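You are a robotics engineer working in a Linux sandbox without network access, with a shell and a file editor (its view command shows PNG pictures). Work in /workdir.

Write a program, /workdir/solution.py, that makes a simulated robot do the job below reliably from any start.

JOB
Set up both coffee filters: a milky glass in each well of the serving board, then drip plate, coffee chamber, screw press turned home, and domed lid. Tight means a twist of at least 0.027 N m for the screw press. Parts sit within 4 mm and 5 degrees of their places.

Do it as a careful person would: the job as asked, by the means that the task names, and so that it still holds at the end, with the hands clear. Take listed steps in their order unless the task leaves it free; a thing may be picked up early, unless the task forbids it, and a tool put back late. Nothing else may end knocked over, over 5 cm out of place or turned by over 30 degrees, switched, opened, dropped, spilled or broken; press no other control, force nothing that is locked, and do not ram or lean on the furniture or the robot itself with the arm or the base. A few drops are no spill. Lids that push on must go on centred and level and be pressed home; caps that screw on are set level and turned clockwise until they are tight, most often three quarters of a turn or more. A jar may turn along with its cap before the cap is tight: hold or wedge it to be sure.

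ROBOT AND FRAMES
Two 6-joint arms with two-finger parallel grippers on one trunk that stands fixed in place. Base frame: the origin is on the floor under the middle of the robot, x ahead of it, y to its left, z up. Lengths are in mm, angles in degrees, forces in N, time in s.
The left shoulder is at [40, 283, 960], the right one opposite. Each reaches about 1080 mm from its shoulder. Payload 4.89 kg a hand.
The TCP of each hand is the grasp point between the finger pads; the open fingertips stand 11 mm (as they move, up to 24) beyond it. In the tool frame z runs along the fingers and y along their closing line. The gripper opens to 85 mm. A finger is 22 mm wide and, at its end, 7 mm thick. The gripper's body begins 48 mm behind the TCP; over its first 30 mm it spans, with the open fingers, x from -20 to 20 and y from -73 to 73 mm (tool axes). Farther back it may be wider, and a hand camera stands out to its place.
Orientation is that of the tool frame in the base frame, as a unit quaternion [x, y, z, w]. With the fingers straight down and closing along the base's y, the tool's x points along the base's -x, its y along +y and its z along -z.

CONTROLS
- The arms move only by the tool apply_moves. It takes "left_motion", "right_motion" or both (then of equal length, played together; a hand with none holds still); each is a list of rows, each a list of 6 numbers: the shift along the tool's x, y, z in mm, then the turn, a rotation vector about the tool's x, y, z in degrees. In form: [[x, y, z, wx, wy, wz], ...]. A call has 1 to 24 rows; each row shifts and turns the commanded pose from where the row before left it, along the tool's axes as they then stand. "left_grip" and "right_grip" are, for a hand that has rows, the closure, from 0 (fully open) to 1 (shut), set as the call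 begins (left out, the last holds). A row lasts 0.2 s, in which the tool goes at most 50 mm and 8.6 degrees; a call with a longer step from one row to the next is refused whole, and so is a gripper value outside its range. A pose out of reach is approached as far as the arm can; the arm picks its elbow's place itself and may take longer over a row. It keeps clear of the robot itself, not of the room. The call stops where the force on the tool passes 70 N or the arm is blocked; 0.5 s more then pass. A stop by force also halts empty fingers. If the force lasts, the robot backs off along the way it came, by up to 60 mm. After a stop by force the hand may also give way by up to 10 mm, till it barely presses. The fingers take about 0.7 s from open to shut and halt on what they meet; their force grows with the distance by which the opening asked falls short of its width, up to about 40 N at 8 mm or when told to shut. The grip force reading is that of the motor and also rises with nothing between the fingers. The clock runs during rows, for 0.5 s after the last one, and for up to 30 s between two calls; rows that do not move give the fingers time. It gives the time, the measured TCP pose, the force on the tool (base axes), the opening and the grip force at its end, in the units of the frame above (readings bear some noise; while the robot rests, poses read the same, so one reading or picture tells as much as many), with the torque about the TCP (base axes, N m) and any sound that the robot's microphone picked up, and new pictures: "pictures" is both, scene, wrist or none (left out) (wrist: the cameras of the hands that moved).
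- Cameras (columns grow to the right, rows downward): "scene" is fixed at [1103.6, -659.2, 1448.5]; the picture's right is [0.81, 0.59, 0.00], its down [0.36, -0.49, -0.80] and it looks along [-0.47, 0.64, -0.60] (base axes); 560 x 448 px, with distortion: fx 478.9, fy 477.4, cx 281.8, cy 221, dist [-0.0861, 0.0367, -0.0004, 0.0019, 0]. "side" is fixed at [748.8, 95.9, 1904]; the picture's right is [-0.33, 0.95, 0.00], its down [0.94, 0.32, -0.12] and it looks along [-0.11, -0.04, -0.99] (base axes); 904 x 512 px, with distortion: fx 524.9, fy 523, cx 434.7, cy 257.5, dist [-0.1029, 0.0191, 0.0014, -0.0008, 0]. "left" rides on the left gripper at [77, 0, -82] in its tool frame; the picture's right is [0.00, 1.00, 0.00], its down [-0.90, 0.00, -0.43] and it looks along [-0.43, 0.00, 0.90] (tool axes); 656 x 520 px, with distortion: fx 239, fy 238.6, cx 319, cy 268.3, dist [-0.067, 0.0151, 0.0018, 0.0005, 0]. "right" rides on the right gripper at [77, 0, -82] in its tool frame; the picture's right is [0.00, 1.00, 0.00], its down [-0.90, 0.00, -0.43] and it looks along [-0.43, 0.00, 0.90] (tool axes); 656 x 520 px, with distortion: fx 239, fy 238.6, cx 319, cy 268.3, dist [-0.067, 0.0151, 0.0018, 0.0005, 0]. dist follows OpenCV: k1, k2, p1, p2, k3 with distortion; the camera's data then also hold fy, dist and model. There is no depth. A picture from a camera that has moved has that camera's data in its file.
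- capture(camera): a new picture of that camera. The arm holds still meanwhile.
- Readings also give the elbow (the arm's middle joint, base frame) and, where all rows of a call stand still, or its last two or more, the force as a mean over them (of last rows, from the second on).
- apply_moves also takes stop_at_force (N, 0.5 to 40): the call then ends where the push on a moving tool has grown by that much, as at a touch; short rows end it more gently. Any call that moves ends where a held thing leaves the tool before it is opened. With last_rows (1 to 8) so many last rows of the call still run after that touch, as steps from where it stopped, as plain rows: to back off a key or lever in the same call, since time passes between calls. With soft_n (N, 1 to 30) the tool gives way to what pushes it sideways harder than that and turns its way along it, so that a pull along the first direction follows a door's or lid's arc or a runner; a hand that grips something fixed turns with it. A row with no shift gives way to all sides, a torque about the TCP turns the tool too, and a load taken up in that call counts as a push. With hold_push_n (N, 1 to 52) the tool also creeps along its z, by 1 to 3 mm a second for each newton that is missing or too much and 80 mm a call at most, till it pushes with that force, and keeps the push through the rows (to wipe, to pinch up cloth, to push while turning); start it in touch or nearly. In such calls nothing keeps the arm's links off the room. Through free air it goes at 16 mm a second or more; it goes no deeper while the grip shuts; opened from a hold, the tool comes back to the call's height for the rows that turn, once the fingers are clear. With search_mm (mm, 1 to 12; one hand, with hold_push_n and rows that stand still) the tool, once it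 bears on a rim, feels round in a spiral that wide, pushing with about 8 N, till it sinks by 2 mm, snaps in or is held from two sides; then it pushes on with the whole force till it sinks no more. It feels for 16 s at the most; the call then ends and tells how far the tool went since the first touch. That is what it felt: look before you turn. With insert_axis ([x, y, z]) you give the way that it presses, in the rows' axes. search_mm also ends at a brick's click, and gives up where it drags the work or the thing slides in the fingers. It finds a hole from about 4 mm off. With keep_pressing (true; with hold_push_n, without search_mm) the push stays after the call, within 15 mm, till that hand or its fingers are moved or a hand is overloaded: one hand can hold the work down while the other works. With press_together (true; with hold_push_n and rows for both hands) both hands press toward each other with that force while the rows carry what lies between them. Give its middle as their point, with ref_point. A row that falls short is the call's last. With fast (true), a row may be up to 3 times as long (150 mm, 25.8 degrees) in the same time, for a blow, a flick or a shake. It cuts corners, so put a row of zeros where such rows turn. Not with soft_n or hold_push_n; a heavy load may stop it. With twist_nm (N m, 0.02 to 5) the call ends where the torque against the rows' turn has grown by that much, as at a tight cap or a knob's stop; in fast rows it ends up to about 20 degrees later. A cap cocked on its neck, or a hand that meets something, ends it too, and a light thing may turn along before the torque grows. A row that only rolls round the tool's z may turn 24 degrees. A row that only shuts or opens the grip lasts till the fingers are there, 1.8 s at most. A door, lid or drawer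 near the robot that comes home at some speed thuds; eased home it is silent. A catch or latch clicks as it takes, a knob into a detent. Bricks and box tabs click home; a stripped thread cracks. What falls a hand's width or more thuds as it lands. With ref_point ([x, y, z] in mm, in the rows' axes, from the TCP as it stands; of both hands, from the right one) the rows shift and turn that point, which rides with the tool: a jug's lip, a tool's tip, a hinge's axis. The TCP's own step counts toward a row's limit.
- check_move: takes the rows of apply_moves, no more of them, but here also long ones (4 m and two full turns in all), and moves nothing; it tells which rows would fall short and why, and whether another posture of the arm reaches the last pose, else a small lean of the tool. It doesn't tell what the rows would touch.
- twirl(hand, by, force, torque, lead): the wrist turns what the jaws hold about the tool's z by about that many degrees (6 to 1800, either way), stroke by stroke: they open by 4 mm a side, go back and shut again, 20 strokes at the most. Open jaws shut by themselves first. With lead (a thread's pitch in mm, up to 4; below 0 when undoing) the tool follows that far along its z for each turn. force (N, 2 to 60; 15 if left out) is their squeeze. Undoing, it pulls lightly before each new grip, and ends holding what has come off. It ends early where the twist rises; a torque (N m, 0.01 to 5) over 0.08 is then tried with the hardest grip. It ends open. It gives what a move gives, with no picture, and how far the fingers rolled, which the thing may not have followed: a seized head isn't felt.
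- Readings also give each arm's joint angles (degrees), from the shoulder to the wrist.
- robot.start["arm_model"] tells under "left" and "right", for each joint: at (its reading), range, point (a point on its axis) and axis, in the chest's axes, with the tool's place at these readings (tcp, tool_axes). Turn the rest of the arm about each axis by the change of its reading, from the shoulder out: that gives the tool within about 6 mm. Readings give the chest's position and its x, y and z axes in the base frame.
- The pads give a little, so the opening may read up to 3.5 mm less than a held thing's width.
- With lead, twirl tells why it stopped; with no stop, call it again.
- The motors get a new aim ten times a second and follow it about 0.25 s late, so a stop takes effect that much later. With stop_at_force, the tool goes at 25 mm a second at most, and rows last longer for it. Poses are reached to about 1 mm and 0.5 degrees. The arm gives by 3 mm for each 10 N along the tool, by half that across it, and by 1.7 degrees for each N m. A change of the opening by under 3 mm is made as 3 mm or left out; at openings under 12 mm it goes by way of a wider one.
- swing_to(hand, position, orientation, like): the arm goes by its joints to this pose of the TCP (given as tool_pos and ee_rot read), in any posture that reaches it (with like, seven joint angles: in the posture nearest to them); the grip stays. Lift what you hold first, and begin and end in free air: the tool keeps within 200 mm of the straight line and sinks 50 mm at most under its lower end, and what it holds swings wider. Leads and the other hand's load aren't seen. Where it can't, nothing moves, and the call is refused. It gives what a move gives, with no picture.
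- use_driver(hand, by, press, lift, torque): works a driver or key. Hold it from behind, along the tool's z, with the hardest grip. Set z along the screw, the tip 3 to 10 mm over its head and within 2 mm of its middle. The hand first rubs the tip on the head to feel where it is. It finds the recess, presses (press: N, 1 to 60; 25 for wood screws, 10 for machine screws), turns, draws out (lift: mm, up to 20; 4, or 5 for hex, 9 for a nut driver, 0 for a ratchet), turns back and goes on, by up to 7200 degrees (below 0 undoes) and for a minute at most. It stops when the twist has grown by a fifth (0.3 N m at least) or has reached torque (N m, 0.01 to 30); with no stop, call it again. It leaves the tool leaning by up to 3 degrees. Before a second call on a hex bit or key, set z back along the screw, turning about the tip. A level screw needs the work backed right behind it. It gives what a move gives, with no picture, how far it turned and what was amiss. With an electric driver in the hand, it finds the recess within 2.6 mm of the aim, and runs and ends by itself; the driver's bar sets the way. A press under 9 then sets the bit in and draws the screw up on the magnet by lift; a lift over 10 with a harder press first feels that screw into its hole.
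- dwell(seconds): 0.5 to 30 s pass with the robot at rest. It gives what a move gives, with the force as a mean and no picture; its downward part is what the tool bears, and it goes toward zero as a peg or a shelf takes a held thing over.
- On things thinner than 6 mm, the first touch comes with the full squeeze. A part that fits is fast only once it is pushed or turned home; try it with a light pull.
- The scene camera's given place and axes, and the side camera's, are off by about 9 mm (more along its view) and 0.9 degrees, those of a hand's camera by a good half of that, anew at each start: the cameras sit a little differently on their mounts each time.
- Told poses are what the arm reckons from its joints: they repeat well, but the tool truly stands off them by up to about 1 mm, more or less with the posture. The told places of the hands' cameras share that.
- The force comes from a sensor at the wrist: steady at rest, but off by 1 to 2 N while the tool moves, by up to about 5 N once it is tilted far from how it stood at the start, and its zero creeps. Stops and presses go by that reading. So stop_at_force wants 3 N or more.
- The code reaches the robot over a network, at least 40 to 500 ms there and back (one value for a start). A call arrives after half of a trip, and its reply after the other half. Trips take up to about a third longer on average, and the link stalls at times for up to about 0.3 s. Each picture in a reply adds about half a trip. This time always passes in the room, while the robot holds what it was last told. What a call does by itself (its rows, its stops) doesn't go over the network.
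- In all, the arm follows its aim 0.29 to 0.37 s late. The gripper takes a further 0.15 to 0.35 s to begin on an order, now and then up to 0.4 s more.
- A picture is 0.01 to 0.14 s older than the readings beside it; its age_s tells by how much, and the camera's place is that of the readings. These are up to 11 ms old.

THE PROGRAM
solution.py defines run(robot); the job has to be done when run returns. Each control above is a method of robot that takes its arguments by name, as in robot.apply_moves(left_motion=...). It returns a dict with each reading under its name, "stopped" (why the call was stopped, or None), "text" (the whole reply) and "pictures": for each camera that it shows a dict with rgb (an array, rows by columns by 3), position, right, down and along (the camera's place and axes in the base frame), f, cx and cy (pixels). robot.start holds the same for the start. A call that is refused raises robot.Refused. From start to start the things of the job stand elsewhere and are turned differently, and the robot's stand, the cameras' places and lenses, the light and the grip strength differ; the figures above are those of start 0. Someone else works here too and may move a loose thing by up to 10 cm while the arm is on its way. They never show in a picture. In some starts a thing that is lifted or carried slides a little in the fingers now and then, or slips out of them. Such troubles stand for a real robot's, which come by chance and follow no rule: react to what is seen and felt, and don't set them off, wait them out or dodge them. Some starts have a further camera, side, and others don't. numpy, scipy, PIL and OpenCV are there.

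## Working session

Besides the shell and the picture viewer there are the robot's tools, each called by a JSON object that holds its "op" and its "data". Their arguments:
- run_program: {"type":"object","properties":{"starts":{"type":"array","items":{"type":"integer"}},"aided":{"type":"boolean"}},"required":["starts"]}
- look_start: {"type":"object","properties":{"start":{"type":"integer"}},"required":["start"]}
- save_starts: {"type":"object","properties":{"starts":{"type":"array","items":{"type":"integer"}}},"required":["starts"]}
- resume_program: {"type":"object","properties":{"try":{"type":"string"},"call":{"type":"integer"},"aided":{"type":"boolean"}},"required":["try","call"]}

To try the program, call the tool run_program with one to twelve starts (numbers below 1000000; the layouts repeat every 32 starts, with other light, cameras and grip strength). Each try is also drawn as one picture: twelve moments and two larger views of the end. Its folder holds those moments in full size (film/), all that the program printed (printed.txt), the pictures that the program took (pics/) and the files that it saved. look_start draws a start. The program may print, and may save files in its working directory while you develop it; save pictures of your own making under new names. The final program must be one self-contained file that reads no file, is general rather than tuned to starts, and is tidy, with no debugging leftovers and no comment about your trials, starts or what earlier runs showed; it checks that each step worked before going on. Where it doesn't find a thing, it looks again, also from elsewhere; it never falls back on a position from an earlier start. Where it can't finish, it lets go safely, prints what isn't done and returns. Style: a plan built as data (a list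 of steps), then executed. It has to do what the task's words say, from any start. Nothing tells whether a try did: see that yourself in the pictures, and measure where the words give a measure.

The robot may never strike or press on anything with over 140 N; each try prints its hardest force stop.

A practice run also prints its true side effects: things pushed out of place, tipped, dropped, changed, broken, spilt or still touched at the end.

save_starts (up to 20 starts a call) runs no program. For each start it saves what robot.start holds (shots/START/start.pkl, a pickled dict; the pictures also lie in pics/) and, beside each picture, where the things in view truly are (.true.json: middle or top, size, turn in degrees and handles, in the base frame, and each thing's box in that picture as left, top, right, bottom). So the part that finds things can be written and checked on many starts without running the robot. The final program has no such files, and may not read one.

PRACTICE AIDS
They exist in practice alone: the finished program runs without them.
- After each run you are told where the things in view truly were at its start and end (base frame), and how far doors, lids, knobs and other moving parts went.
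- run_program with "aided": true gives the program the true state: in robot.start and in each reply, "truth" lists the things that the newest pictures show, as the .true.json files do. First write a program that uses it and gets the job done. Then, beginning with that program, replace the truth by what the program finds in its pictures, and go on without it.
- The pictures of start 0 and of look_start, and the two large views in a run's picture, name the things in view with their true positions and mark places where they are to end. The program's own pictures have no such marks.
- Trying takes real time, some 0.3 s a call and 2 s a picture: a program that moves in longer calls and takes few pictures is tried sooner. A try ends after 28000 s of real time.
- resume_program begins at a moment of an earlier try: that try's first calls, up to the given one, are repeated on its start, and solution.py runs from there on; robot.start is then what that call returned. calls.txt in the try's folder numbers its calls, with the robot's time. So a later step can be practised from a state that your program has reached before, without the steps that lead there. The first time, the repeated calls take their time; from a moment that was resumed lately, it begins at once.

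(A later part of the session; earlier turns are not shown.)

```bash
cd /workdir && ls && wc -l src/*.py && cat mk.sh && cat src/a_core.py
```

```text
dev
lst.py
mk.sh
pics
runs
shots
solution.py
src
start0
v
  415 src/a_core.py
  219 src/b_view.py
  343 src/c_find.py
  416 src/d_grip.py
  478 src/e_job.py
 1871 total
#!/bin/sh
cd /workdir
cat src/a_core.py src/b_view.py src/c_find.py src/d_grip.py src/e_job.py > /tmp/m.py
if [ "$1" = final ]; then cp /tmp/m.py solution.py; else cat /tmp/m.py dev/trace.py $1 > solution.py; fi
python3 -c "import ast;ast.parse(open('/workdir/solution.py').read())"
"""Sets up two drip coffee filters on a serving board.

Lengths are in mm, angles in degrees, forces in N. A hand's pose is the array
[x, y, z, yaw, lean]: the TCP, the turn about the vertical, and the lean about the closing line.
"""
import functools
import itertools
from dataclasses import dataclass, field, replace

import cv2
import numpy as np
from scipy.ndimage import label, maximum_filter
from scipy.optimize import least_squares
from scipy.spatial import Delaunay
from scipy.spatial.transform import Rotation

UP = np.array([0.0, 0.0, 1.0])
FULL_OPENING = 85.0
NO_LOAD = np.zeros((0, 4))
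SAG = np.array([0, 0, 8, 0])    # the room left under a load, which may slide down in the fingers


class Unfinished(Exception):
    """A step cannot be completed."""


class Mishap(Unfinished):
    """A carried part cannot be set in its place from the grip that it is in."""


# ---------------------------------------------------------------- the things

@dataclass(frozen=True)
class Kind:
    """A round part. Heights count from its foot."""
    name: str
    radius: float
    height: float
    width: float = 0      # between the pads when it is held
    opening: float = 0    # of the jaws on the way to it
    hold: float = 0       # height of the grip
    bite: float = 0       # length of pad below the grip
    floor: float = 0      # the fingertips stay above this height
    max_lean: float = 0
    rise: float = 0       # its foot above the foot of what it is set on
    lip: float = 0        # how far above its seat it stands when it rests on the rim around that
    max_tilt: float = 0   # at which it may come to rest after a fall, short of upside down


BOARD_LENGTH, BOARD_WIDTH, BOARD_HEIGHT, WELL_SPACING = 210.0, 94.0, 17.0, 116.0
WELL = Kind("well", 28.5, BOARD_HEIGHT)
GLASS = Kind("milky glass", 31, 85, 61, 85, 82, 24, 40, 50, 8.0, 9, 100)
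PLATE = Kind("drip plate", 39.5, 19, 78, 85, 13, 8, 4.5, 45, 79.0, 6, 50)
CHAMBER = Kind("coffee chamber", 30, 60, 60.5, 85, 49, 13, 28, 55, 8.0, 11, 105)
PRESS = Kind("screw press", 25, 47, 16, 40, 40, 10, 27, 30, 26.5, 34, 125)
LID = Kind("domed lid", 34, 37, 16.5, 40, 31, 5, 26, 30, 54.0, 6, 145)
KINDS = (GLASS, PLATE, CHAMBER, PRESS, LID)
GOES_ON = {GLASS: WELL, PLATE: GLASS, CHAMBER: PLATE, PRESS: CHAMBER, LID: CHAMBER}
HOME_RISE = 22.0    # the foot of a press that is turned home, above that of its chamber


@dataclass(eq=False)
class Part:
    kind: Kind
    foot: np.ndarray
    up: np.ndarray = field(default_factory=UP.copy)

    def middle(self):
        return self.foot + self.kind.height / 2 * self.up

    def tilt(self):
        return np.degrees(np.arctan2(np.hypot(*self.up[:2]), self.up[2]))

    def bearing(self):
        return np.degrees(np.arctan2(self.up[1], self.up[0]))

    def bounds(self):
        """The upright cylinder around it: x, y, radius and top."""
        (x, y, z), half, sideways = self.middle(), self.kind.height / 2, np.hypot(*self.up[:2])
        return x, y, self.kind.radius + half * sideways, z + half * abs(self.up[2]) + self.kind.radius * sideways

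    def upright_foot(self):
        """The foot that it would have if it were set upright about the place of its grip."""
        return self.foot + self.kind.hold * (self.up - UP)


@dataclass
class World:
    """What is known of the counter and of what stands on it."""
    top: float = 0.0
    loose: list = field(default_factory=list)
    stacks: list = field(default_factory=list)    # for each well, its parts by kind
    clutter: np.ndarray = field(default_factory=lambda: np.zeros((0, 4)))
    places: list = field(default_factory=list)    # where the parts stood at first

    def wells(self):
        return np.array([stack[WELL].foot for stack in self.stacks])

    def parts(self, without=()):
        stacked = [stack[kind] for stack in self.stacks for kind in KINDS if kind in stack]
        return [part for part in self.loose + stacked if part not in without]

    def things(self, without=()):
        """What stands on counter and board, as upright cylinders: rows of x, y, radius and top."""
        return np.vstack([np.reshape([part.bounds() for part in self.parts(without)], (-1, 4)), self.clutter])

    def board(self):
        """The board, as such cylinders."""
        if not self.stacks:
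            return np.zeros((0, 4))
        first, second = self.wells()
        along = (second - first) / np.linalg.norm(second - first)
        discs = [(a, 23.5, 26) for a in np.linspace(0, 81.5, 4)] + [(97, 39, 10)]
        centres = {(a * forth, b * left, radius) for a, b, radius in discs for forth in (-1, 1) for left in (-1, 1)}
        return np.array([[*((first + second) / 2 + a * along + b * np.cross(UP, along))[:2], radius,
                          self.top + BOARD_HEIGHT] for a, b, radius in centres])

    def obstacles(self, without=()):
        return np.vstack([self.things(without), self.board()])

    def around(self, part):
        """The obstacles to a hand that takes a part: all but the part and the stack that it stands on."""
        beneath = [stack for stack in self.stacks if np.linalg.norm((stack[WELL].foot - part.foot)[:2]) < 15]
        return self.obstacles([part] + [other for stack in beneath for other in stack.values()])


def seat_on(stack, kind):
    """Where the foot of a part belongs on a stack."""
    return stack[GOES_ON[kind]].foot + kind.rise * UP


def room_around(places, obstacles):
    """How far some places are, in plan, from the nearest obstacle."""
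    return np.min(np.linalg.norm(places[..., None, :2] - obstacles[:, :2], axis=-1) - obstacles[:, 2], -1, initial=1e3)


# ---------------------------------------------------------------- the hand's shape

def wrap(angle):
    return (angle + 180.0) % 360.0 - 180.0


def tool_axes(pose):
    """The tool's axes as columns, for one pose or for an array of them."""
    yaw, lean = np.radians(pose[..., 3]), np.radians(pose[..., 4])
    ahead = np.stack([np.cos(yaw), np.sin(yaw), 0 * yaw], -1)
    cos, sin = np.cos(lean)[..., None], np.sin(lean)[..., None]
    return np.stack([-cos * ahead - sin * UP, np.cross(UP, ahead), sin * ahead - cos * UP], -1)


def raised(pose, height):
    return pose + np.array([0, 0, height, 0, 0])


def fingertip(opening):
    """How far the fingertips stand beyond the TCP; the fingers swing on links 57 mm long."""
    return np.sqrt(57.15 ** 2 - (opening / 2 - 5.7) ** 2) - 32.7


def hand_balls(opening):
    """The hand as balls in the tool frame: rows of x, y, z and radius."""
    half, tip = opening / 2, fingertip(opening)
    finger = [(7, half + 4, tip - 4, 4), (5, half + 7, tip - 13, 7), (5, half + 7, tip - 27, 7),
              (8, half + 19, tip - 47, 12), (8, half / 2 + 38, tip - 68, 12), (8, 56, tip - 92, 12)]
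    balls = [(sx * x, sy * y, z, r) for x, y, z, r in finger for sx in (-1, 1) for sy in (-1, 1)]
    balls += [(0, 0, -75, 27), (0, 0, -120, 42), (0, 0, -165, 42), (0, 0, -210, 48),
              (-42, 0, -98, 24), (55, 0, -110, 14), (84, 0, -98, 23)]
    return np.array(balls, float)


def grip_offset(kind, lean):
    """The TCP of a hand at yaw 0 that holds a part, seen from the part's foot."""
    axes = tool_axes(np.array([0, 0, 0, 0, lean], float))
    on_pad = np.array([5 * np.sin(np.radians(lean)) * (kind.bite < 12), 0, fingertip(kind.width) - kind.bite])
    offset = kind.hold * UP - axes @ on_pad
    lowest = offset[2] + min(axes[2] @ [x, 0, fingertip(kind.width)] for x in (-11, 11))
    return offset + max(0.0, kind.floor - lowest) * UP


def load_balls(kind, offset, lean):
    """A held part as balls in the tool frame."""
    centres = np.vstack([ring(radius, height, count)[0] for height in np.linspace(10, kind.height - 9, 5)
                         for radius, count in ((kind.radius - 9, 12), (kind.radius / 2 - 7, 4))])
    return np.c_[(centres - offset) @ tool_axes(np.array([0, 0, 0, 0, lean], float)), np.full(len(centres), 10)]


def hand_at(foot, offset, yaw, lean):
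    """The poses that put a part's foot at a place; the arguments may be arrays."""
    yaw, lean = np.broadcast_arrays(np.asarray(yaw, float), lean)
    cos, sin = np.cos(np.radians(yaw)), np.sin(np.radians(yaw))
    x, y, z = np.moveaxis(offset, -1, 0)
    return np.stack([foot[0] + cos * x - sin * y, foot[1] + sin * x + cos * y, foot[2] + z + 0 * yaw, yaw, lean], -1)


# ---------------------------------------------------------------- an arm

class Arm:
    """One arm: its reach, its moves and its camera."""

    def __init__(self, robot, side, world):
        self.robot, self.side, self.world = robot, side, world
        self.reply = robot.start
        model = robot.start["arm_model"][side]
        points, axes = np.array(model["point"]), np.array(model["axis"])
        link = lambda a, b: np.linalg.norm(np.cross(points[b] - points[a], axes[1]))
        neck = (points[6] - points[5]) @ axes[5]
        self.base = points[0] + robot.start["chest position"]
        self.span = link(1, 3) + link(3, 4)
        self.sideways = (points[5] - points[0]) @ axes[1]
        self.neck = abs(neck)
        self.length = np.linalg.norm(model["tcp"] - points[5] - neck * axes[5])
        self.roll_limit = model["range"][6][1] - 8
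        self.sightings = []
        self.camera_place = self.camera_axes = self.reading_error = self.aim = self.wells = None
        self.camera_error = np.zeros(6)
        self.load = NO_LOAD
        self.settled_view()

    def read(self, name):
        return self.reply[f"{self.side}_{name}"]

    def told_frame(self):
        return np.array(self.read("tool_pos"), float), Rotation.from_quat(self.read("ee_rot")).as_matrix()

    def take_reading(self):
        """Takes the measured pose as the one that the next rows start from."""
        place, axes = self.told_frame()
        self.aim = place - self.reading_error, axes

    @property
    def pose(self):
        place, axes = self.aim
        yaw = np.degrees(np.arctan2(-axes[0, 1], axes[1, 1]))
        pose = np.array([*place, yaw, np.degrees(np.arctan2(-axes[2, 0], -axes[2, 2]))])
        return self.unwound(pose)

    def well_below(self, place):
        """The point on the nearest well's axis, as this arm sees it, that is level with a place."""
        return np.r_[min(self.wells, key=lambda well: np.linalg.norm(well - place))[:2], place[2]]

    def heading(self, place):
        away = place[..., :2] - self.base[:2]
        distance = np.linalg.norm(away, axis=-1)
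        return np.degrees(np.arctan2(away[..., 1], away[..., 0]) - np.arcsin(self.sideways / distance))

    def unwound(self, pose):
        """The same pose, with the yaw that the wrist gets to without passing its stop."""
        pose = np.array(pose, float)
        heading = self.heading(pose)
        pose[..., 3] = heading + wrap(pose[..., 3] - heading)
        return pose

    def wrist(self, pose):
        """The two corners of the wrist, the arm's spare length, and the roll of the last joint."""
        axes = tool_axes(pose)
        outer = pose[..., :3] - self.length * axes[..., 2]
        heading = np.radians(self.heading(outer))
        across = np.stack([-np.sin(heading), np.cos(heading), 0 * heading], -1)
        ahead = np.cross(axes[..., 2], across)
        ahead /= np.linalg.norm(ahead, axis=-1, keepdims=True)
        inner = outer - self.neck * ahead - self.sideways * across
        spare = self.span - np.linalg.norm(inner - self.base, axis=-1)
        roll = np.arctan2(-np.sum(axes[..., 1] * ahead, -1), np.sum(axes[..., 1] * np.cross(ahead, axes[..., 2]), -1))
        return outer, inner, spare, np.degrees(roll)

    def spare(self, pose):
        """The arm's spare length at a pose; below zero it is out of reach."""
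        _, _, spare, roll = self.wrist(pose)
        return np.where(abs(roll) > self.roll_limit, -1000.0, spare)

    def within_reach(self, pose, spare=2.0):
        """The pose, drawn toward the shoulder as far as it is out of reach."""
        pose = np.array(pose, float)
        for _ in range(4):
            inward = self.base[:2] - pose[..., :2]
            short = np.maximum(0, spare - self.wrist(pose)[2])[..., None]
            pose[..., :2] += 1.05 * short * inward / np.linalg.norm(inward, axis=-1, keepdims=True)
        return pose

    def balls(self, poses, opening, load):
        """Centres and radii of the balls that enclose wrist, hand and load at each pose."""
        shape = np.vstack([hand_balls(opening), load])
        centres = poses[:, None, :3] + np.einsum("nij,bj->nbi", tool_axes(poses), shape[:, :3])
        outer, inner, _, _ = self.wrist(poses)
        joints = np.stack([outer, (outer + inner) / 2, inner, 0.85 * inner + 0.15 * self.base], 1)
        return np.concatenate([centres, joints], 1), np.r_[shape[:, 3], 62, 70, 62, 50]

    def clearance(self, poses, opening, obstacles, load=NO_LOAD):
        """The gap between the hand and the nearest obstacle at each pose."""
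        centres, radii = self.balls(poses, opening, load)
        gap = np.min((centres[..., 2] - radii - self.world.top)[:, radii > 10], axis=1)
        for x, y, radius, top in obstacles:
            aside = np.hypot(centres[..., 0] - x, centres[..., 1] - y) - radius
            above = centres[..., 2] - top
            distance = np.hypot(np.maximum(aside, 0), np.maximum(above, 0)) + np.minimum(np.maximum(aside, above), 0)
            gap = np.minimum(gap, np.min(distance - radii, axis=1))
        return gap

    def overhead(self, poses, opening, margin=14.0):
        """The poses, each raised until hand and load pass over all that is known."""
        poses = self.within_reach(poses)
        centres, radii = self.balls(poses, opening, np.vstack([self.load, self.load + SAG]))
        lift = np.zeros(len(poses))
        for x, y, radius, top in self.world.obstacles():
            over = np.hypot(centres[..., 0] - x, centres[..., 1] - y) < radius + radii + margin
            lift = np.maximum(lift, np.max(over * (top + margin + radii - centres[..., 2]), axis=1))
        poses[:, 2] += lift
        return poses

    def route(self, start, goal, opening):
        """Poses from start to goal, straight in plan and as high as the obstacles ask. A load is kept low."""
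        start, goal = self.unwound(start), self.unwound(goal)
        count = int(max(np.linalg.norm((goal - start)[:2]) / 8, np.max(abs(goal - start)[3:]) / 4)) + 2
        poses = np.linspace(start, goal, count)
        if len(self.load):
            poses[:, 2] = np.minimum(poses[:, 2], start[2])
        poses = self.overhead(poses, opening)
        heights = maximum_filter(poses[:, 2], 3)
        poses[:, 2] = np.minimum(np.maximum.accumulate(heights), np.maximum.accumulate(heights[::-1])[::-1])
        return self.within_reach(np.vstack([np.linspace(start, poses[0], 5), poses, np.linspace(poses[-1], goal, 5)]))

    def call(self, rows, opening=None, look=False, **options):
        """Plays rows; returns why the call was stopped, or None."""
        if opening is not None:
            options[f"{self.side}_grip"] = float(np.clip(1 - opening / FULL_OPENING, 0, 1))
        if look:
            options["pictures"] = "wrist"
        self.reply = self.robot.apply_moves(**{f"{self.side}_motion": rows}, **options)
        return self.reply["stopped"]

    def follow(self, poses, look=False, **options):
        """Moves through poses, one row each; returns why the move was stopped, or None."""
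        frames = [(pose[:3].copy(), tool_axes(pose)) for pose in poses]
        frames += frames[-1:] * (2 if look else 0)
        while frames:
            batch, frames, rows = frames[:24], frames[24:], []
            for place, axes in batch:
                turn = Rotation.from_matrix(self.aim[1].T @ axes).as_rotvec(degrees=True)
                rows.append(np.r_[self.aim[1].T @ (place - self.aim[0]), turn].tolist())
                self.aim = place, axes
            stopped = self.call(rows, look=look and not frames, **options)
            astray = np.linalg.norm(self.told_frame()[0] - self.aim[0]) > 8
            if stopped or (astray and abs(self.read("contact_force")[2]) < 4):
                self.take_reading()
            if stopped:
                return stopped
        return None

    def glide(self, path, pace=40.0, **options):
        """Moves along a path at up to pace mm a row, slower at its ends and corners."""
        path = np.vstack([self.pose, path])
        steps = np.diff(path, axis=0)
        rows = np.maximum(np.linalg.norm(steps[:, :3], axis=1) / pace, np.linalg.norm(steps[:, 3:], axis=1) / 7.5)
        if pace > 15:
            rows = np.maximum(rows, abs(steps[:, 2]) / 25)
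        clock = np.r_[0, np.cumsum(rows + 1e-9)]
        ticks = np.linspace(0, clock[-1], int(np.ceil(clock[-1] + 1e-6)) + 1)
        if pace > 15 and clock[-1] > 1:
            ticks = np.r_[0, ticks[1] / 3, ticks[1:-1], clock[-1] - ticks[1] / 3, clock[-1]]
        poses = np.stack([np.interp(ticks[1:], clock, column) for column in path.T], -1)
        return self.follow(poses, **options)

    def travel(self, goal, opening=None, rise=0.0, **options):
        """Rises, and goes to a pose over everything that stands in the way."""
        path = self.route(raised(self.pose, rise), goal, max(self.read("grip_width"), opening or 0))
        return self.glide(path, 30.0 if len(self.load) else 45.0, opening=opening, **options)

    def grip(self, opening, look=False):
        self.call([[0.0] * 6], opening=opening, look=look)
        return self.read("grip_width")

    def view(self):
        """The hand camera's picture from the last call, or else a new one."""
        picture = (self.reply.get("pictures") or {}).get(self.side)
        if picture is None:
            picture = self.robot.capture(camera=self.side)["pictures"][self.side]
        view = View(picture, self.camera_error)
        self.learn_mount(view)
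        axes = view.told_axes @ self.camera_axes.T
        view.hand = view.told_place - axes @ self.camera_place, axes
        view.cover(hand_balls(self.read("grip_width")))
        return view

    def learn_mount(self, view):
        """Fits the camera's told place on the hand, and the readings' offset from it, to all views so far."""
        place, axes = self.told_frame()
        self.sightings.append((np.c_[axes, -np.eye(3)], view.told_place - place, axes.T @ view.told_axes))
        slopes, offsets, turns = zip(*self.sightings)
        solution = np.linalg.lstsq(np.vstack([*slopes, 0.2 * np.eye(6)[3:]]), np.r_[np.ravel(offsets), 0, 0, 0], None)
        self.camera_place, self.reading_error = np.split(solution[0], 2)
        self.camera_axes = orthonormal(np.mean(turns, axis=0))

    def settled_view(self):
        """A view in free air, where the camera's place tells the hand's pose better than the readings do."""
        view = self.view()
        self.aim = view.hand
        return view

    def look_from(self, pose, **options):
        stopped = self.travel(pose, look=True, **options)
        if stopped:
            raise (Mishap if len(self.load) else Unfinished)(f"the {self.side} arm was stopped: {stopped}")
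        return self.settled_view()

    def look_at(self, target, turn, lean, distance):
        """A view of a point, along a line that passes the fingers."""
        pose = np.array([0, 0, 0, self.heading(target) + turn, lean], float)
        pose[:3] = target - tool_axes(pose) @ (self.camera_place + distance * np.array([-0.2, 0, 0.98]))
        return self.look_from(self.overhead(self.within_reach(pose[None], 12), FULL_OPENING)[0], opening=FULL_OPENING)


def orthonormal(matrix):
    left, _, right = np.linalg.svd(matrix)
    return left @ right
```

```bash
cd /workdir && cat src/b_view.py && cat src/c_find.py | head -250
```

```text
# ---------------------------------------------------------------- pictures

CAMERA_SLACK = np.array([5, 5, 5, 0.5, 0.5, 0.5])


class View:
    """A picture and its camera. The error is how the camera sits off its told place and axes."""

    def __init__(self, picture, error):
        self.rgb = np.asarray(picture["rgb"])
        self.told_place = np.array(picture["position"], float)
        self.told_axes = orthonormal(np.array([picture["right"], picture["down"], picture["along"]], float).T)
        self.focal = np.array([picture["f"], picture.get("fy", picture["f"])])
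        self.centre = np.array([picture["cx"], picture["cy"]])
        self.distortion = np.array(picture.get("dist", np.zeros(5)), float)
        self.error = error
        self.smooth = cv2.GaussianBlur(self.rgb.astype(np.float32), (0, 0), 0.7)
        self.clear = np.pad(np.ones(np.subtract(self.rgb.shape[:2], 8), np.float32), 4)
        self.hand = None

    def frame(self, error=None):
        error = self.error if error is None else error
        turn = Rotation.from_rotvec(error[3:], degrees=True).as_matrix()
        return self.told_place + self.told_axes @ error[:3], self.told_axes @ turn

    def distort(self, flat):
        k1, k2, p1, p2, k3 = self.distortion
        x, y = flat[..., 0], flat[..., 1]
        square = np.minimum(x * x + y * y, 4.0)
        radial = 1 + square * (k1 + square * (k2 + square * k3))
        return np.stack([x * radial + 2 * p1 * x * y + p2 * (square + 2 * x * x),
                         y * radial + p1 * (square + 2 * y * y) + 2 * p2 * x * y], -1)

    def project(self, points, error=None):
        place, axes = self.frame(error)
        local = (points - place) @ axes
        return self.distort(local[..., :2] / np.maximum(local[..., 2:], 1.0)) * self.focal + self.centre

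    def rays(self, pixels):
        seen = flat = (np.asarray(pixels, float) - self.centre) / self.focal
        for _ in range(8):
            flat = flat + seen - self.distort(flat)
        rays = np.concatenate([flat, np.ones_like(flat[..., :1])], -1) @ self.frame()[1].T
        return rays / np.linalg.norm(rays, axis=-1, keepdims=True)

    def on_level(self, pixels, height):
        """Where the rays of pixels meet a level plane."""
        place, rays = self.frame()[0], self.rays(pixels)
        return place + rays * ((height - place[2]) / np.minimum(rays[..., 2], -1e-3))[..., None]

    def cover(self, balls):
        """Marks what is hidden behind balls that ride on the hand."""
        place, axes = self.hand
        centres = place + balls[:, :3] @ axes.T - self.frame()[0]
        ahead = centres @ self.frame()[1][:, 2] > balls[:, 3] + 10
        rows, columns = self.clear.shape
        rays = self.rays(np.stack(np.meshgrid(np.arange(1.5, columns, 4), np.arange(1.5, rows, 4)), -1))
        for side in (ahead & (balls[:, 1] >= 0), ahead & (balls[:, 1] <= 0)):
            hidden = rays @ centres[side].T > np.sqrt(np.sum(centres[side] ** 2, 1) - (balls[side, 3] + 1.5) ** 2)
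            hidden = cv2.morphologyEx(hidden.any(-1).astype(np.uint8), cv2.MORPH_CLOSE, np.ones((7, 7), np.uint8))
            self.clear *= cv2.resize(1 - hidden.astype(np.float32), (columns, rows))

    def edges(self, points, tangents, sense, reach):
        """Looks up to reach pixels across a predicted contour for its edge.

        The sense is 1 or -1 for a step that is brighter outside or inside, 0 for any step and 2 for a
        bright line. Returns the edge's pixels, the contour's normals and a weight for each.
        """
        pixels = self.project(points)
        along = self.project(points + 0.1 * tangents) - pixels
        normals = along[:, ::-1] * [-1, 1] / (np.linalg.norm(along, axis=1, keepdims=True) + 1e-9)
        offsets = np.arange(-reach - 1, reach + 1.01, 0.125)
        profiles = sample(self.smooth, pixels[:, None] + offsets[:, None] * normals[:, None], cv2.INTER_CUBIC)
        if sense == 2:
            strength = np.mean(2 * profiles[:, 8:-8] - profiles[:, 16:] - profiles[:, :-16], -1)
        else:
            slope = profiles[:, 12:-4] - profiles[:, 4:-12]
            strength = sense * slope.mean(-1) if sense else np.sqrt(np.mean(slope ** 2, -1))
        offsets = offsets[8:-8]
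        best = np.argmax(strength * (1 - 0.3 * (offsets / reach) ** 2), axis=1)
        peak = np.maximum(strength[np.arange(len(best)), best], 0)
        weights = peak ** 2 / (peak ** 2 + 36) * (abs(offsets[best]) < reach - 0.1) * self.shows(points)
        return pixels + offsets[best, None] * normals, normals, weights

    def shows(self, points):
        return sample(self.clear, self.project(points)[None])[0] > 0.9

    def cues(self):
        """Per pixel: the direction and clarity of edges, and how milky, dark or black it is."""
        across, down = (cv2.Sobel(self.smooth, cv2.CV_32F, *order, scale=1 / 8) for order in ((1, 0), (0, 1)))
        tensor = np.stack([np.mean(a * b, -1) for a, b in ((across, across), (across, down), (down, down))], -1)
        tensor = cv2.GaussianBlur(tensor, (0, 0), 0.9)
        energy = tensor[..., 0] + tensor[..., 2]
        usual = np.median(self.smooth[self.clear > 0.9], axis=0)
        red, green, blue = np.moveaxis(np.log((self.smooth + 4) / (usual + 4)), -1, 0)
        creamy = ramp(green - blue, 0.11, 0.1) * ramp(-abs(red - green), -0.12, 0.1) * ramp(green, -0.5, 0.3)
        return {"ring": tensor / (energy + 3 * np.median(energy) + 1)[..., None],
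                "milk": np.maximum(creamy, ramp(green, 0.25, 0.25)),
                "dark": ramp(-green, 0.4, 0.5), "black": ramp(-green, 0.9, 0.6)}


def ramp(value, middle, width):
    return np.clip(0.5 + (value - middle) / width, 0, 1)


def sample(image, pixels, interpolation=cv2.INTER_LINEAR):
    return cv2.remap(image, np.clip(pixels, -9, 9999).astype(np.float32), None, interpolation)


def ring(radius, height, count=48):
    """Points and tangents of a level circle, counter-clockwise."""
    angles = np.arange(count) * 2 * np.pi / count
    outward = np.stack([np.cos(angles), np.sin(angles), 0 * angles], -1)
    return radius * outward + height * UP, np.cross(UP, outward)


# ---------------------------------------------------------------- finding the board

def board_corners(board):
    """The corners of a board given as x, y, the height of the counter and its turn; the upper four first."""
    along = np.array([np.cos(np.radians(board[3])), np.sin(np.radians(board[3])), 0])
    return np.array([board[:3] + a * BOARD_LENGTH / 2 * along + b * BOARD_WIDTH / 2 * np.cross(UP, along) + z * UP
                     for z in (BOARD_HEIGHT, 0) for a, b in ((1, 1), (-1, 1), (-1, -1), (1, -1))])


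def wood_patches(view):
    """The outlines of the red-brown patches in a picture."""
    red, green, blue = np.moveaxis(np.log(cv2.GaussianBlur(view.rgb.astype(np.float32), (0, 0), 0.8) + 6), -1, 0)
    warm, yellow = red - green - np.median(red - green), green - blue - np.median(green - blue)
    wood = (warm > 0.17) & (warm < 0.9) & (yellow > -0.15) & (yellow < 0.45)
    wood = cv2.morphologyEx(wood.astype(np.uint8), cv2.MORPH_OPEN, np.ones((3, 3), np.uint8))
    outlines, _ = cv2.findContours(wood, cv2.RETR_EXTERNAL, cv2.CHAIN_APPROX_NONE)
    return [outline[:, 0].astype(float) for outline in outlines if cv2.contourArea(outline) > 250]


def overlap(outline, corners):
    """How well an outline fills the hull of some pixels: intersection over union."""
    hulls = [cv2.convexHull(points.astype(np.float32)) for points in (outline, corners)]
    shared = cv2.intersectConvexConvex(*hulls)[0]
    areas = [cv2.contourArea(hull) for hull in hulls]
    return shared / (sum(areas) - shared + 1) * cv2.contourArea(outline.astype(np.float32)) / areas[0]


def board_guesses(views, shoulders):
    """Places where red-brown patches have the board's shape and size, the likeliest first."""
    patches = [wood_patches(view) for view in views]
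    angles = np.radians(np.arange(0, 360, 15))
    sides = np.array([np.cos(angles), np.sin(angles)])

    def matches(board):
        for view, outlines in zip(views, patches):
            corners = view.project(board_corners(board))
            fits = [overlap(outline, corners) for outline in outlines]
            if fits and max(fits) > 0.3:
                yield max(fits), view, outlines[int(np.argmax(fits))]

    guesses = []
    for view, outlines in zip(views, patches):
        for outline in outlines:
            flat = view.on_level(outline, view.told_place[2] - 500)[:, :2]
            middle, size, turn = cv2.minAreaRect(flat.astype(np.float32))
            if not 1.5 < max(size) / (min(size) + 1) < 3:
                continue
            scale = 1.04 * BOARD_LENGTH / max(size)
            board = np.r_[view.told_place + scale * np.r_[middle - view.told_place[:2], -500] - BOARD_HEIGHT * UP,
                          turn + 90 * (size[0] < size[1])]
            for _ in range(3):
                seen = [(v, np.max(o @ sides, axis=0) + 0.5) for _, v, o in matches(board)]
                if seen:
                    board = least_squares(lambda b: np.concatenate(
                        [np.max(v.project(board_corners(b)) @ sides, axis=0) - reach for v, reach in seen]),
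                        board, loss="soft_l1", max_nfev=15).x
            guesses.append((sum(max(0, fit - 0.6) for fit, _, _ in matches(board)), board))
    guesses.sort(key=lambda guess: -guess[0])
    return [board for fit, board in guesses
            if fit > 0.1 and np.min(np.linalg.norm(shoulders - board[:3], axis=1)) < 1100]


def wells_of(board):
    along = np.array([np.cos(np.radians(board[3])), np.sin(np.radians(board[3])), 0])
    return np.array([board[:3] + side * WELL_SPACING / 2 * along for side in (-1, 1)])


def board_contour(board):
    """Points and tangents along the rims of the wells and the upper edges of the board."""
    rim, tangents = ring(WELL.radius, BOARD_HEIGHT)
    contours = [(well + rim, tangents) for well in wells_of(board)]
    corners = board_corners(board)[:4]
    for start, end in zip(corners, np.roll(corners, -1, axis=0)):
        points = start + np.linspace(0.06, 0.94, 24)[:, None] * (end - start)
        contours.append((points, np.tile((end - start) / np.linalg.norm(end - start), (24, 1))))
    return tuple(np.vstack(part) for part in zip(*contours))


def fit_board(views, board, error=None):
    """Fits the board to its edges; given the views' shared camera error, fits that too, in place.

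    Returns the board and the share of its visible contour that lies on an edge.
    """
    def misses(guess, found):
        points, trial = board_contour(guess[:4])[0], None if error is None else guess[4:]
        return np.concatenate([np.sum((view.project(points, trial) - pixels) * normals, 1) * weights
                               for view, (pixels, normals, weights) in zip(views, found)])

    def residuals(guess, found):
        return np.r_[misses(guess, found), 0.3 * guess[4:] / CAMERA_SLACK[:len(guess) - 4]]

    guess = np.r_[board, [] if error is None else error]
    for reach in (9, 7, 5, 3, 2, 1.5, 1.5):
        found = [view.edges(*board_contour(guess[:4]), 0, reach) for view in views]
        guess = least_squares(residuals, guess, args=(found,), loss="cauchy", f_scale=reach / 5, max_nfev=12).x
        if error is not None:
            error[:] = guess[4:]
    weights = np.concatenate([weights for _, _, weights in found])
    visible = sum(view.shows(board_contour(guess[:4])[0]).sum() for view in views)
    return guess[:4], np.sum((abs(misses(guess, found)) < 0.6 * weights) & (weights > 0.3)) / max(visible, 50)


# ---------------------------------------------------------------- finding the parts

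MARKS = {  # what shows of each kind: the sort of mark, its radius, its height and its weight
    WELL: (("ring", 28.5, 17, 3), ("ring", 28.5, 8, 1)),
    GLASS: (("ring", 29.2, 83.4, 2), ("ring", 24.6, 25.2, 1), ("milk", 20, 25.2, 2)),
    PLATE: (("ring", 38, 19, 1), ("ring", 33, 14, 1), ("ring", 30, 9, 1)),
    CHAMBER: (("ring", 28.8, 60, 1), ("black", 24, 60, 1)),
    PRESS: (("ring", 25, 2, 2), ("ring", 8.3, 45, 1), ("ring", 8.3, 34, 1), ("dark", 6, 39, 1)),
    LID: (("ring", 33.5, 6, 2), ("ring", 8.5, 35, 1), ("ring", 8.5, 26, 1), ("dark", 6, 30, 1)),
}

USUAL_LIKENESS = {GLASS: 0.75, PLATE: 0.75, CHAMBER: 0.88, PRESS: 0.6, LID: 0.6}
LEAST_SUPPORT = 0.44
ON_LEVEL = np.diag([20.0, 20, 0, 0, 0, 0])[:2]
NEARLY_LEVEL = np.diag([20.0, 20, 2, 2, 2, 0])[:5]
ASKEW = np.diag([20.0, 20, 5, 8, 8, 0])[:5]
ANY_WAY = np.diag([20.0, 20, 10, 10, 10, 10])


def level_cue(view, grid, sort):
    """A cue at the points of a level grid, and which points are in view. Edges come as doubled angles."""
    pixels = view.project(grid).astype(np.float32)
    clear, cue = sample(view.clear, pixels), sample(view.cues[sort], pixels)
    if sort != "ring":
        return cue * clear, clear
    by_x, by_y = np.gradient(pixels, axis=(0, 1))
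    form = lambda a, b: (cue[..., 0] * a[..., 0] * b[..., 0] + cue[..., 2] * a[..., 1] * b[..., 1]
                         + cue[..., 1] * (a[..., 0] * b[..., 1] + a[..., 1] * b[..., 0]))
    xx, xy, yy = form(by_x, by_x), form(by_x, by_y), form(by_y, by_y)
    return (xx - yy + 2j * xy) * (clear * (cue[..., 0] + cue[..., 2]) / (xx + yy + 1e-6)), clear


def pooled_cue(views, grid, sort):
    """A cue summed over the views, and the sum of their weights; steep views weigh more."""
    total, weight = np.zeros(grid.shape[:2], np.complex64), np.zeros(grid.shape[:2], np.float32)
    for view in views:
        away = view.frame()[0] - grid
        steep = np.maximum(0, away[..., 2] / np.linalg.norm(away, axis=-1) - 0.35) / 0.65
        inside = np.nonzero(steep)
        if inside[0].size > 100:
            window = tuple(slice(max(0, index.min() - 1), index.max() + 2) for index in inside)
            cue, clear = level_cue(view, grid[window], sort)
            total[window] += steep[window] * cue
            weight[window] += steep[window] * clear
    return total, weight


def mark_map(cue, step, sort, radius):
    """How well a ring or a disc shows in a pooled cue, with its middle at each point of the grid."""
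    total, weight = cue
    span = np.arange(-np.ceil(radius / step) - 2, np.ceil(radius / step) + 3) * step
    spots = span[:, None] + 1j * span
    kernel = np.exp(-((abs(spots) - radius) / step) ** 2) if sort == "ring" else 1.0 * (abs(spots) < radius)
    spread = lambda image, weights: cv2.filter2D(image, -1, weights / kernel.sum(), borderType=cv2.BORDER_CONSTANT)
    doubled = kernel * np.exp(2j * np.angle(spots) * (sort == "ring"))
    shown = spread(total.real.copy(), doubled.real) + spread(total.imag.copy(), doubled.imag)
    return shown / np.maximum(spread(weight, kernel), 0.3)


def peaks(scores, least, size):
    return zip(*np.nonzero((scores > least) & (scores == maximum_filter(scores, size))))


def level_grid(low, high, height, step):
    x, y = np.meshgrid(*(np.arange(a, b, step) for a, b in zip(low, high)), indexing="ij")
    return np.stack([x, y, 0 * x + height], -1)


def dome(radius, shoulder, top):
    angles = np.radians(np.arange(0, 80, 5))
    return [(radius, 0), *zip(radius * np.cos(angles), shoulder + (top - shoulder) * np.sin(angles))]


CONTOURS = {  # the outlines of each kind: a profile of radii and heights, and the sense of its edge
    WELL: (([(28.5, 17)], 0),),
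    GLASS: (([(29.3, 83.5)], 2), ([(24.6, 25.5)], -1)),
    PLATE: (([(37.3, 19)], 1), ([(33, 14)], -1)),
    CHAMBER: (([(28.3, 60)], 1),),
    PRESS: (([(25.1, 3)], 0), ([(8, 32), (8, 45.7)], 1)),
    LID: ((dome(32.8, 3, 24.7), 0), ([(8.3, 26), (8.2, 35.8)], 1)),
}
KNOB_TOP = (([(7, PRESS.height)], -1),)
BODIES = {  # the outlines of each kind that show when it has fallen over
    GLASS: (([(29.3, 83.5)], 2), ([(23.7, 9), (24.6, 25.5)], -1), ([(26, 0), (30.5, 85)], 0)),
    PLATE: CONTOURS[PLATE],
    CHAMBER: (([(28.3, 60)], 0), ([(26.8, 0), (28.8, 2), (30.1, 60)], 0)),
    PRESS: (([(25, 0), (25, 3)], 0), CONTOURS[PRESS][1]),
    LID: CONTOURS[LID],
}
UNDERSIDES = {  # and those that show when it is upside down
    PLATE: (([(37.2, 4.5)], 0), ([(24.6, 0)], 0)),
    CHAMBER: (([(26.5, 0)], 0), BODIES[CHAMBER][1]),
    LID: (([(31.5, 1.5)], 0), ([(25, 15)], 0)),
}
PATCHES = {GLASS: ("milk", 18), PRESS: ("dark", 39), LID: ("dark", 31)}    # what shows at a height on the axis


def upside_down(kind, up):
    return kind in UNDERSIDES and up[2] < -0.42


def outlines(kind, up):
    if kind is CHAMBER and abs(up[2]) < 0.4:
        return BODIES[kind][1:]
    return UNDERSIDES[kind] if upside_down(kind, up) else BODIES[kind]


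def body_points(kind):
    return np.vstack([surface(profile) for profile, _ in BODIES[kind] + UNDERSIDES.get(kind, ())])


def surface(profile):
    """Points all round a body with a profile of radii and heights."""
    radii, heights = np.array(profile, float).T
    return (radii[:, None, None] * ring(1.0, 0.0, 60)[0] + heights[:, None, None] * UP).reshape(-1, 3)


def silhouette(profile, eye):
    """Points and tangents of the outline of a round body, counter-clockwise as seen from a place in its own frame."""
    points = surface(profile)
    local = (points - eye) @ axes_along(eye - points.mean(0))
    flat = local[:, :2] / -local[:, 2:]
    hull = cv2.convexHull(flat.astype(np.float32) * 1000, returnPoints=False)[:, 0]
    hull = np.r_[hull, hull[0]]
    way = np.r_[0, np.cumsum(np.linalg.norm(np.diff(flat[hull], axis=0), axis=1))]
    count = 24 if points[:, 0].max() < 15 else 60
    along = lambda shares: np.stack([np.interp(shares / count * way[-1], way, column) for column in points[hull].T], -1)
    tangents = np.diff(along(np.arange(count + 1)), axis=0)
    return along(np.arange(count) + 0.5), tangents / np.linalg.norm(tangents, axis=1, keepdims=True)


def axes_along(up):
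    """Axes, as columns, whose third lies along a direction."""
    tilt, turn = np.arctan2(np.hypot(*up[:2]), up[2]), np.arctan2(up[1], up[0])
    return Rotation.from_rotvec([-tilt * np.sin(turn), tilt * np.cos(turn), 0]).as_matrix()


def fit_part(views, contours, foot, axes=np.eye(3), freedoms=ON_LEVEL, reaches=(3, 2, 1.5, 1.5)):
    """Fits a part to its edges. Each freedom is a shift and a turn about its foot, of a size that is to be expected.

    Returns its foot, its axes, and the share of its visible outlines that lies on an edge.
    """
    def moved(amounts):
        change = amounts @ freedoms
        return foot + change[:3], Rotation.from_rotvec(change[3:], degrees=True).as_matrix() @ axes

    def misses(amounts):
        place, frame = moved(amounts)
        return np.concatenate([np.sum((view.project(place + points @ frame.T) - pixels) * normals, 1) * weights
                               for view, points, pixels, normals, weights in found])

    guess, unit = np.zeros(len(freedoms)), np.eye(len(freedoms))
    for reach in reaches:
        found, visible, (place, frame) = [], 0, moved(guess)
        for view, (profile, sense) in itertools.product(views, contours):
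            points, tangents = silhouette(profile, (view.frame()[0] - place) @ frame)
            found.append((view, points, *view.edges(place + points @ frame.T, tangents @ frame.T, sense, reach)))
            visible += view.shows(place + points @ frame.T).sum()
        for _ in range(3):
            miss = misses(guess)
            trust = 1 / np.sqrt(1 + (miss / (reach / 4)) ** 2)
            slopes = np.stack([misses(guess + 0.01 * step) - miss for step in unit], 1) / 0.01
            guess = guess - np.linalg.lstsq(np.vstack([slopes * trust[:, None], unit]), np.r_[miss * trust, guess], None)[0]
    weights = np.concatenate([entry[-1] for entry in found])
    on_edge = (abs(misses(guess)) < 0.7 * weights) & (weights > 0.15)
    return *moved(guess), on_edge.sum() / max(visible, 25)


def likeness(views, grid, marks):
    """How much the pictures look as if a thing with these marks had its foot at each point of a grid."""
    step, total = grid[1, 0, 0] - grid[0, 0, 0], 0
    for sort, radius, height, weight in marks:
        shown = mark_map(pooled_cue(views, grid + height * UP, sort), step, sort, radius)
        total = total + weight * np.log(np.maximum(shown, 0.01))
    return np.exp(total / sum(mark[3] for mark in marks))


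def find_parts(views, low, high, level):
    """The parts that stand on a level within a rectangle, the clearest first."""
    grid, candidates, found = level_grid(low - 45, high + 45, level, 1.5), [], []
    for kind in KINDS:
        scores = likeness(views, grid, MARKS[kind]) / USUAL_LIKENESS[kind]
        candidates += [(scores[index], Part(kind, grid[index])) for index in peaks(scores, 0.56, 21)]
    for _, part in sorted(candidates, key=lambda entry: -entry[0]):
        inside = np.all((low < part.foot[:2]) & (part.foot[:2] < high))
        if inside and all(gap_between(part, other) > -12 for other in found):
            part.foot, _, support = fit_part(views, CONTOURS[part.kind], part.foot)
            if support > LEAST_SUPPORT:
                found.append(part)
    return found


def find_again(views, kind, foot, reach=8.0):
    """The foot of a part that is expected within reach of a place, or None if it does not show there."""
    grid = level_grid(foot[:2] - reach - 45, foot[:2] + reach + 45, foot[2], 1.0)
    scores = likeness(views, grid, [mark for mark in MARKS[kind] if mark[0] == "ring"])
    scores[np.linalg.norm(grid - foot, axis=-1) > reach] = 0
    foot, _, support = fit_part(views, CONTOURS[kind], grid[np.unravel_index(scores.argmax(), scores.shape)])
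    return foot if scores.max() > 0.38 and support > min(LEAST_SUPPORT, 1.15 - scores.max()) else None


def find_askew(view, part):
    """The foot and the axis of a part that may stand askew near its place, or None if it does not show there."""
    fits = [fit_part([view], CONTOURS[part.kind], part.foot + shift, axes_along(part.up), ASKEW, (8, 5, 3, 2, 1.5))
            for shift in (0, *ring(6, 2, 6)[0])]
    foot, axes, support = max(fits, key=lambda fit: fit[2])
    return (foot, axes[:, 2]) if support > 0.65 else None


def resting_poses(kind, level):
    """The axes of a part tilted every way, and the height of its foot when it rests so on a level."""
    body = body_points(kind)
    for tilt in np.radians([*range(0, kind.max_tilt, 11), *(range(147, 181, 11) if kind in UNDERSIDES else ())]):
        for turn in np.linspace(0, 2 * np.pi, int(30 * np.sin(tilt)) + 1, endpoint=False):
            axes = axes_along(np.array([np.sin(tilt) * np.cos(turn), np.sin(tilt) * np.sin(turn), np.cos(tilt)]))
            yield axes, level - np.min(body @ axes[2])


def fallen_scores(view, kind, poses, grid, margin):
    """How well each outline and patch of a part shows in each pose, with its middle at every other inner grid point."""
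    step, layers = grid[1, 0, 0] - grid[0, 0, 0], grid + np.arange(0, 125, 3.0)[:, None, None, None] * UP
    sort, patch_height = PATCHES.get(kind, ("dark", None))
    edges, patches = (np.array([level_cue(view, layer, name)[0] for layer in layers]) for name in ("ring", sort))
    edges = [maximum_filter(np.float32((edges * np.exp(-2j * np.pi * turn / 8)).real), (1, 3, 3)) for turn in range(8)]
    eye, centre = view.frame()[0], grid[len(grid) // 2, grid.shape[1] // 2]

    def sheet(volume, point):
        i, j, k = np.round((point - centre) / [step, step, 3]).astype(int)
        return volume[k, margin + i:i - margin:2, margin + j:j - margin:2]

    for axes, height in poses:
        foot = np.r_[centre[:2] - kind.height / 2 * axes[:2, 2], height]
        patch_shows = patch_height and not upside_down(kind, axes[:, 2])
        sheets = [0.1 + sheet(patches, foot + patch_height * axes[:, 2])] if patch_shows else []
        for profile, _ in outlines(kind, axes[:, 2]):
            points, tangents = (item[::2] @ axes.T for item in silhouette(profile, (eye - foot) @ axes))
            rays = foot + points - eye
            level = tangents - rays * tangents[:, 2:] / rays[:, 2:]
            turns = np.round(np.arctan2(level[:, 0], -level[:, 1]) / np.pi * 8).astype(int) % 8
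            sheets.append(sum(sheet(edges[turn], foot + point) for turn, point in zip(turns, points)) / len(points))
        yield np.array(sheets, np.float32)


def fit_any_way(views, part):
    """A part as it best fits some views, and how well it shows in them."""
    contours = outlines(part.kind, part.up)
    foot, axes, support = fit_part(views, contours, part.foot, axes_along(part.up), ANY_WAY, (6, 4, 3, 2, 1.5))
    return Part(part.kind, foot, axes[:, 2]), support
```

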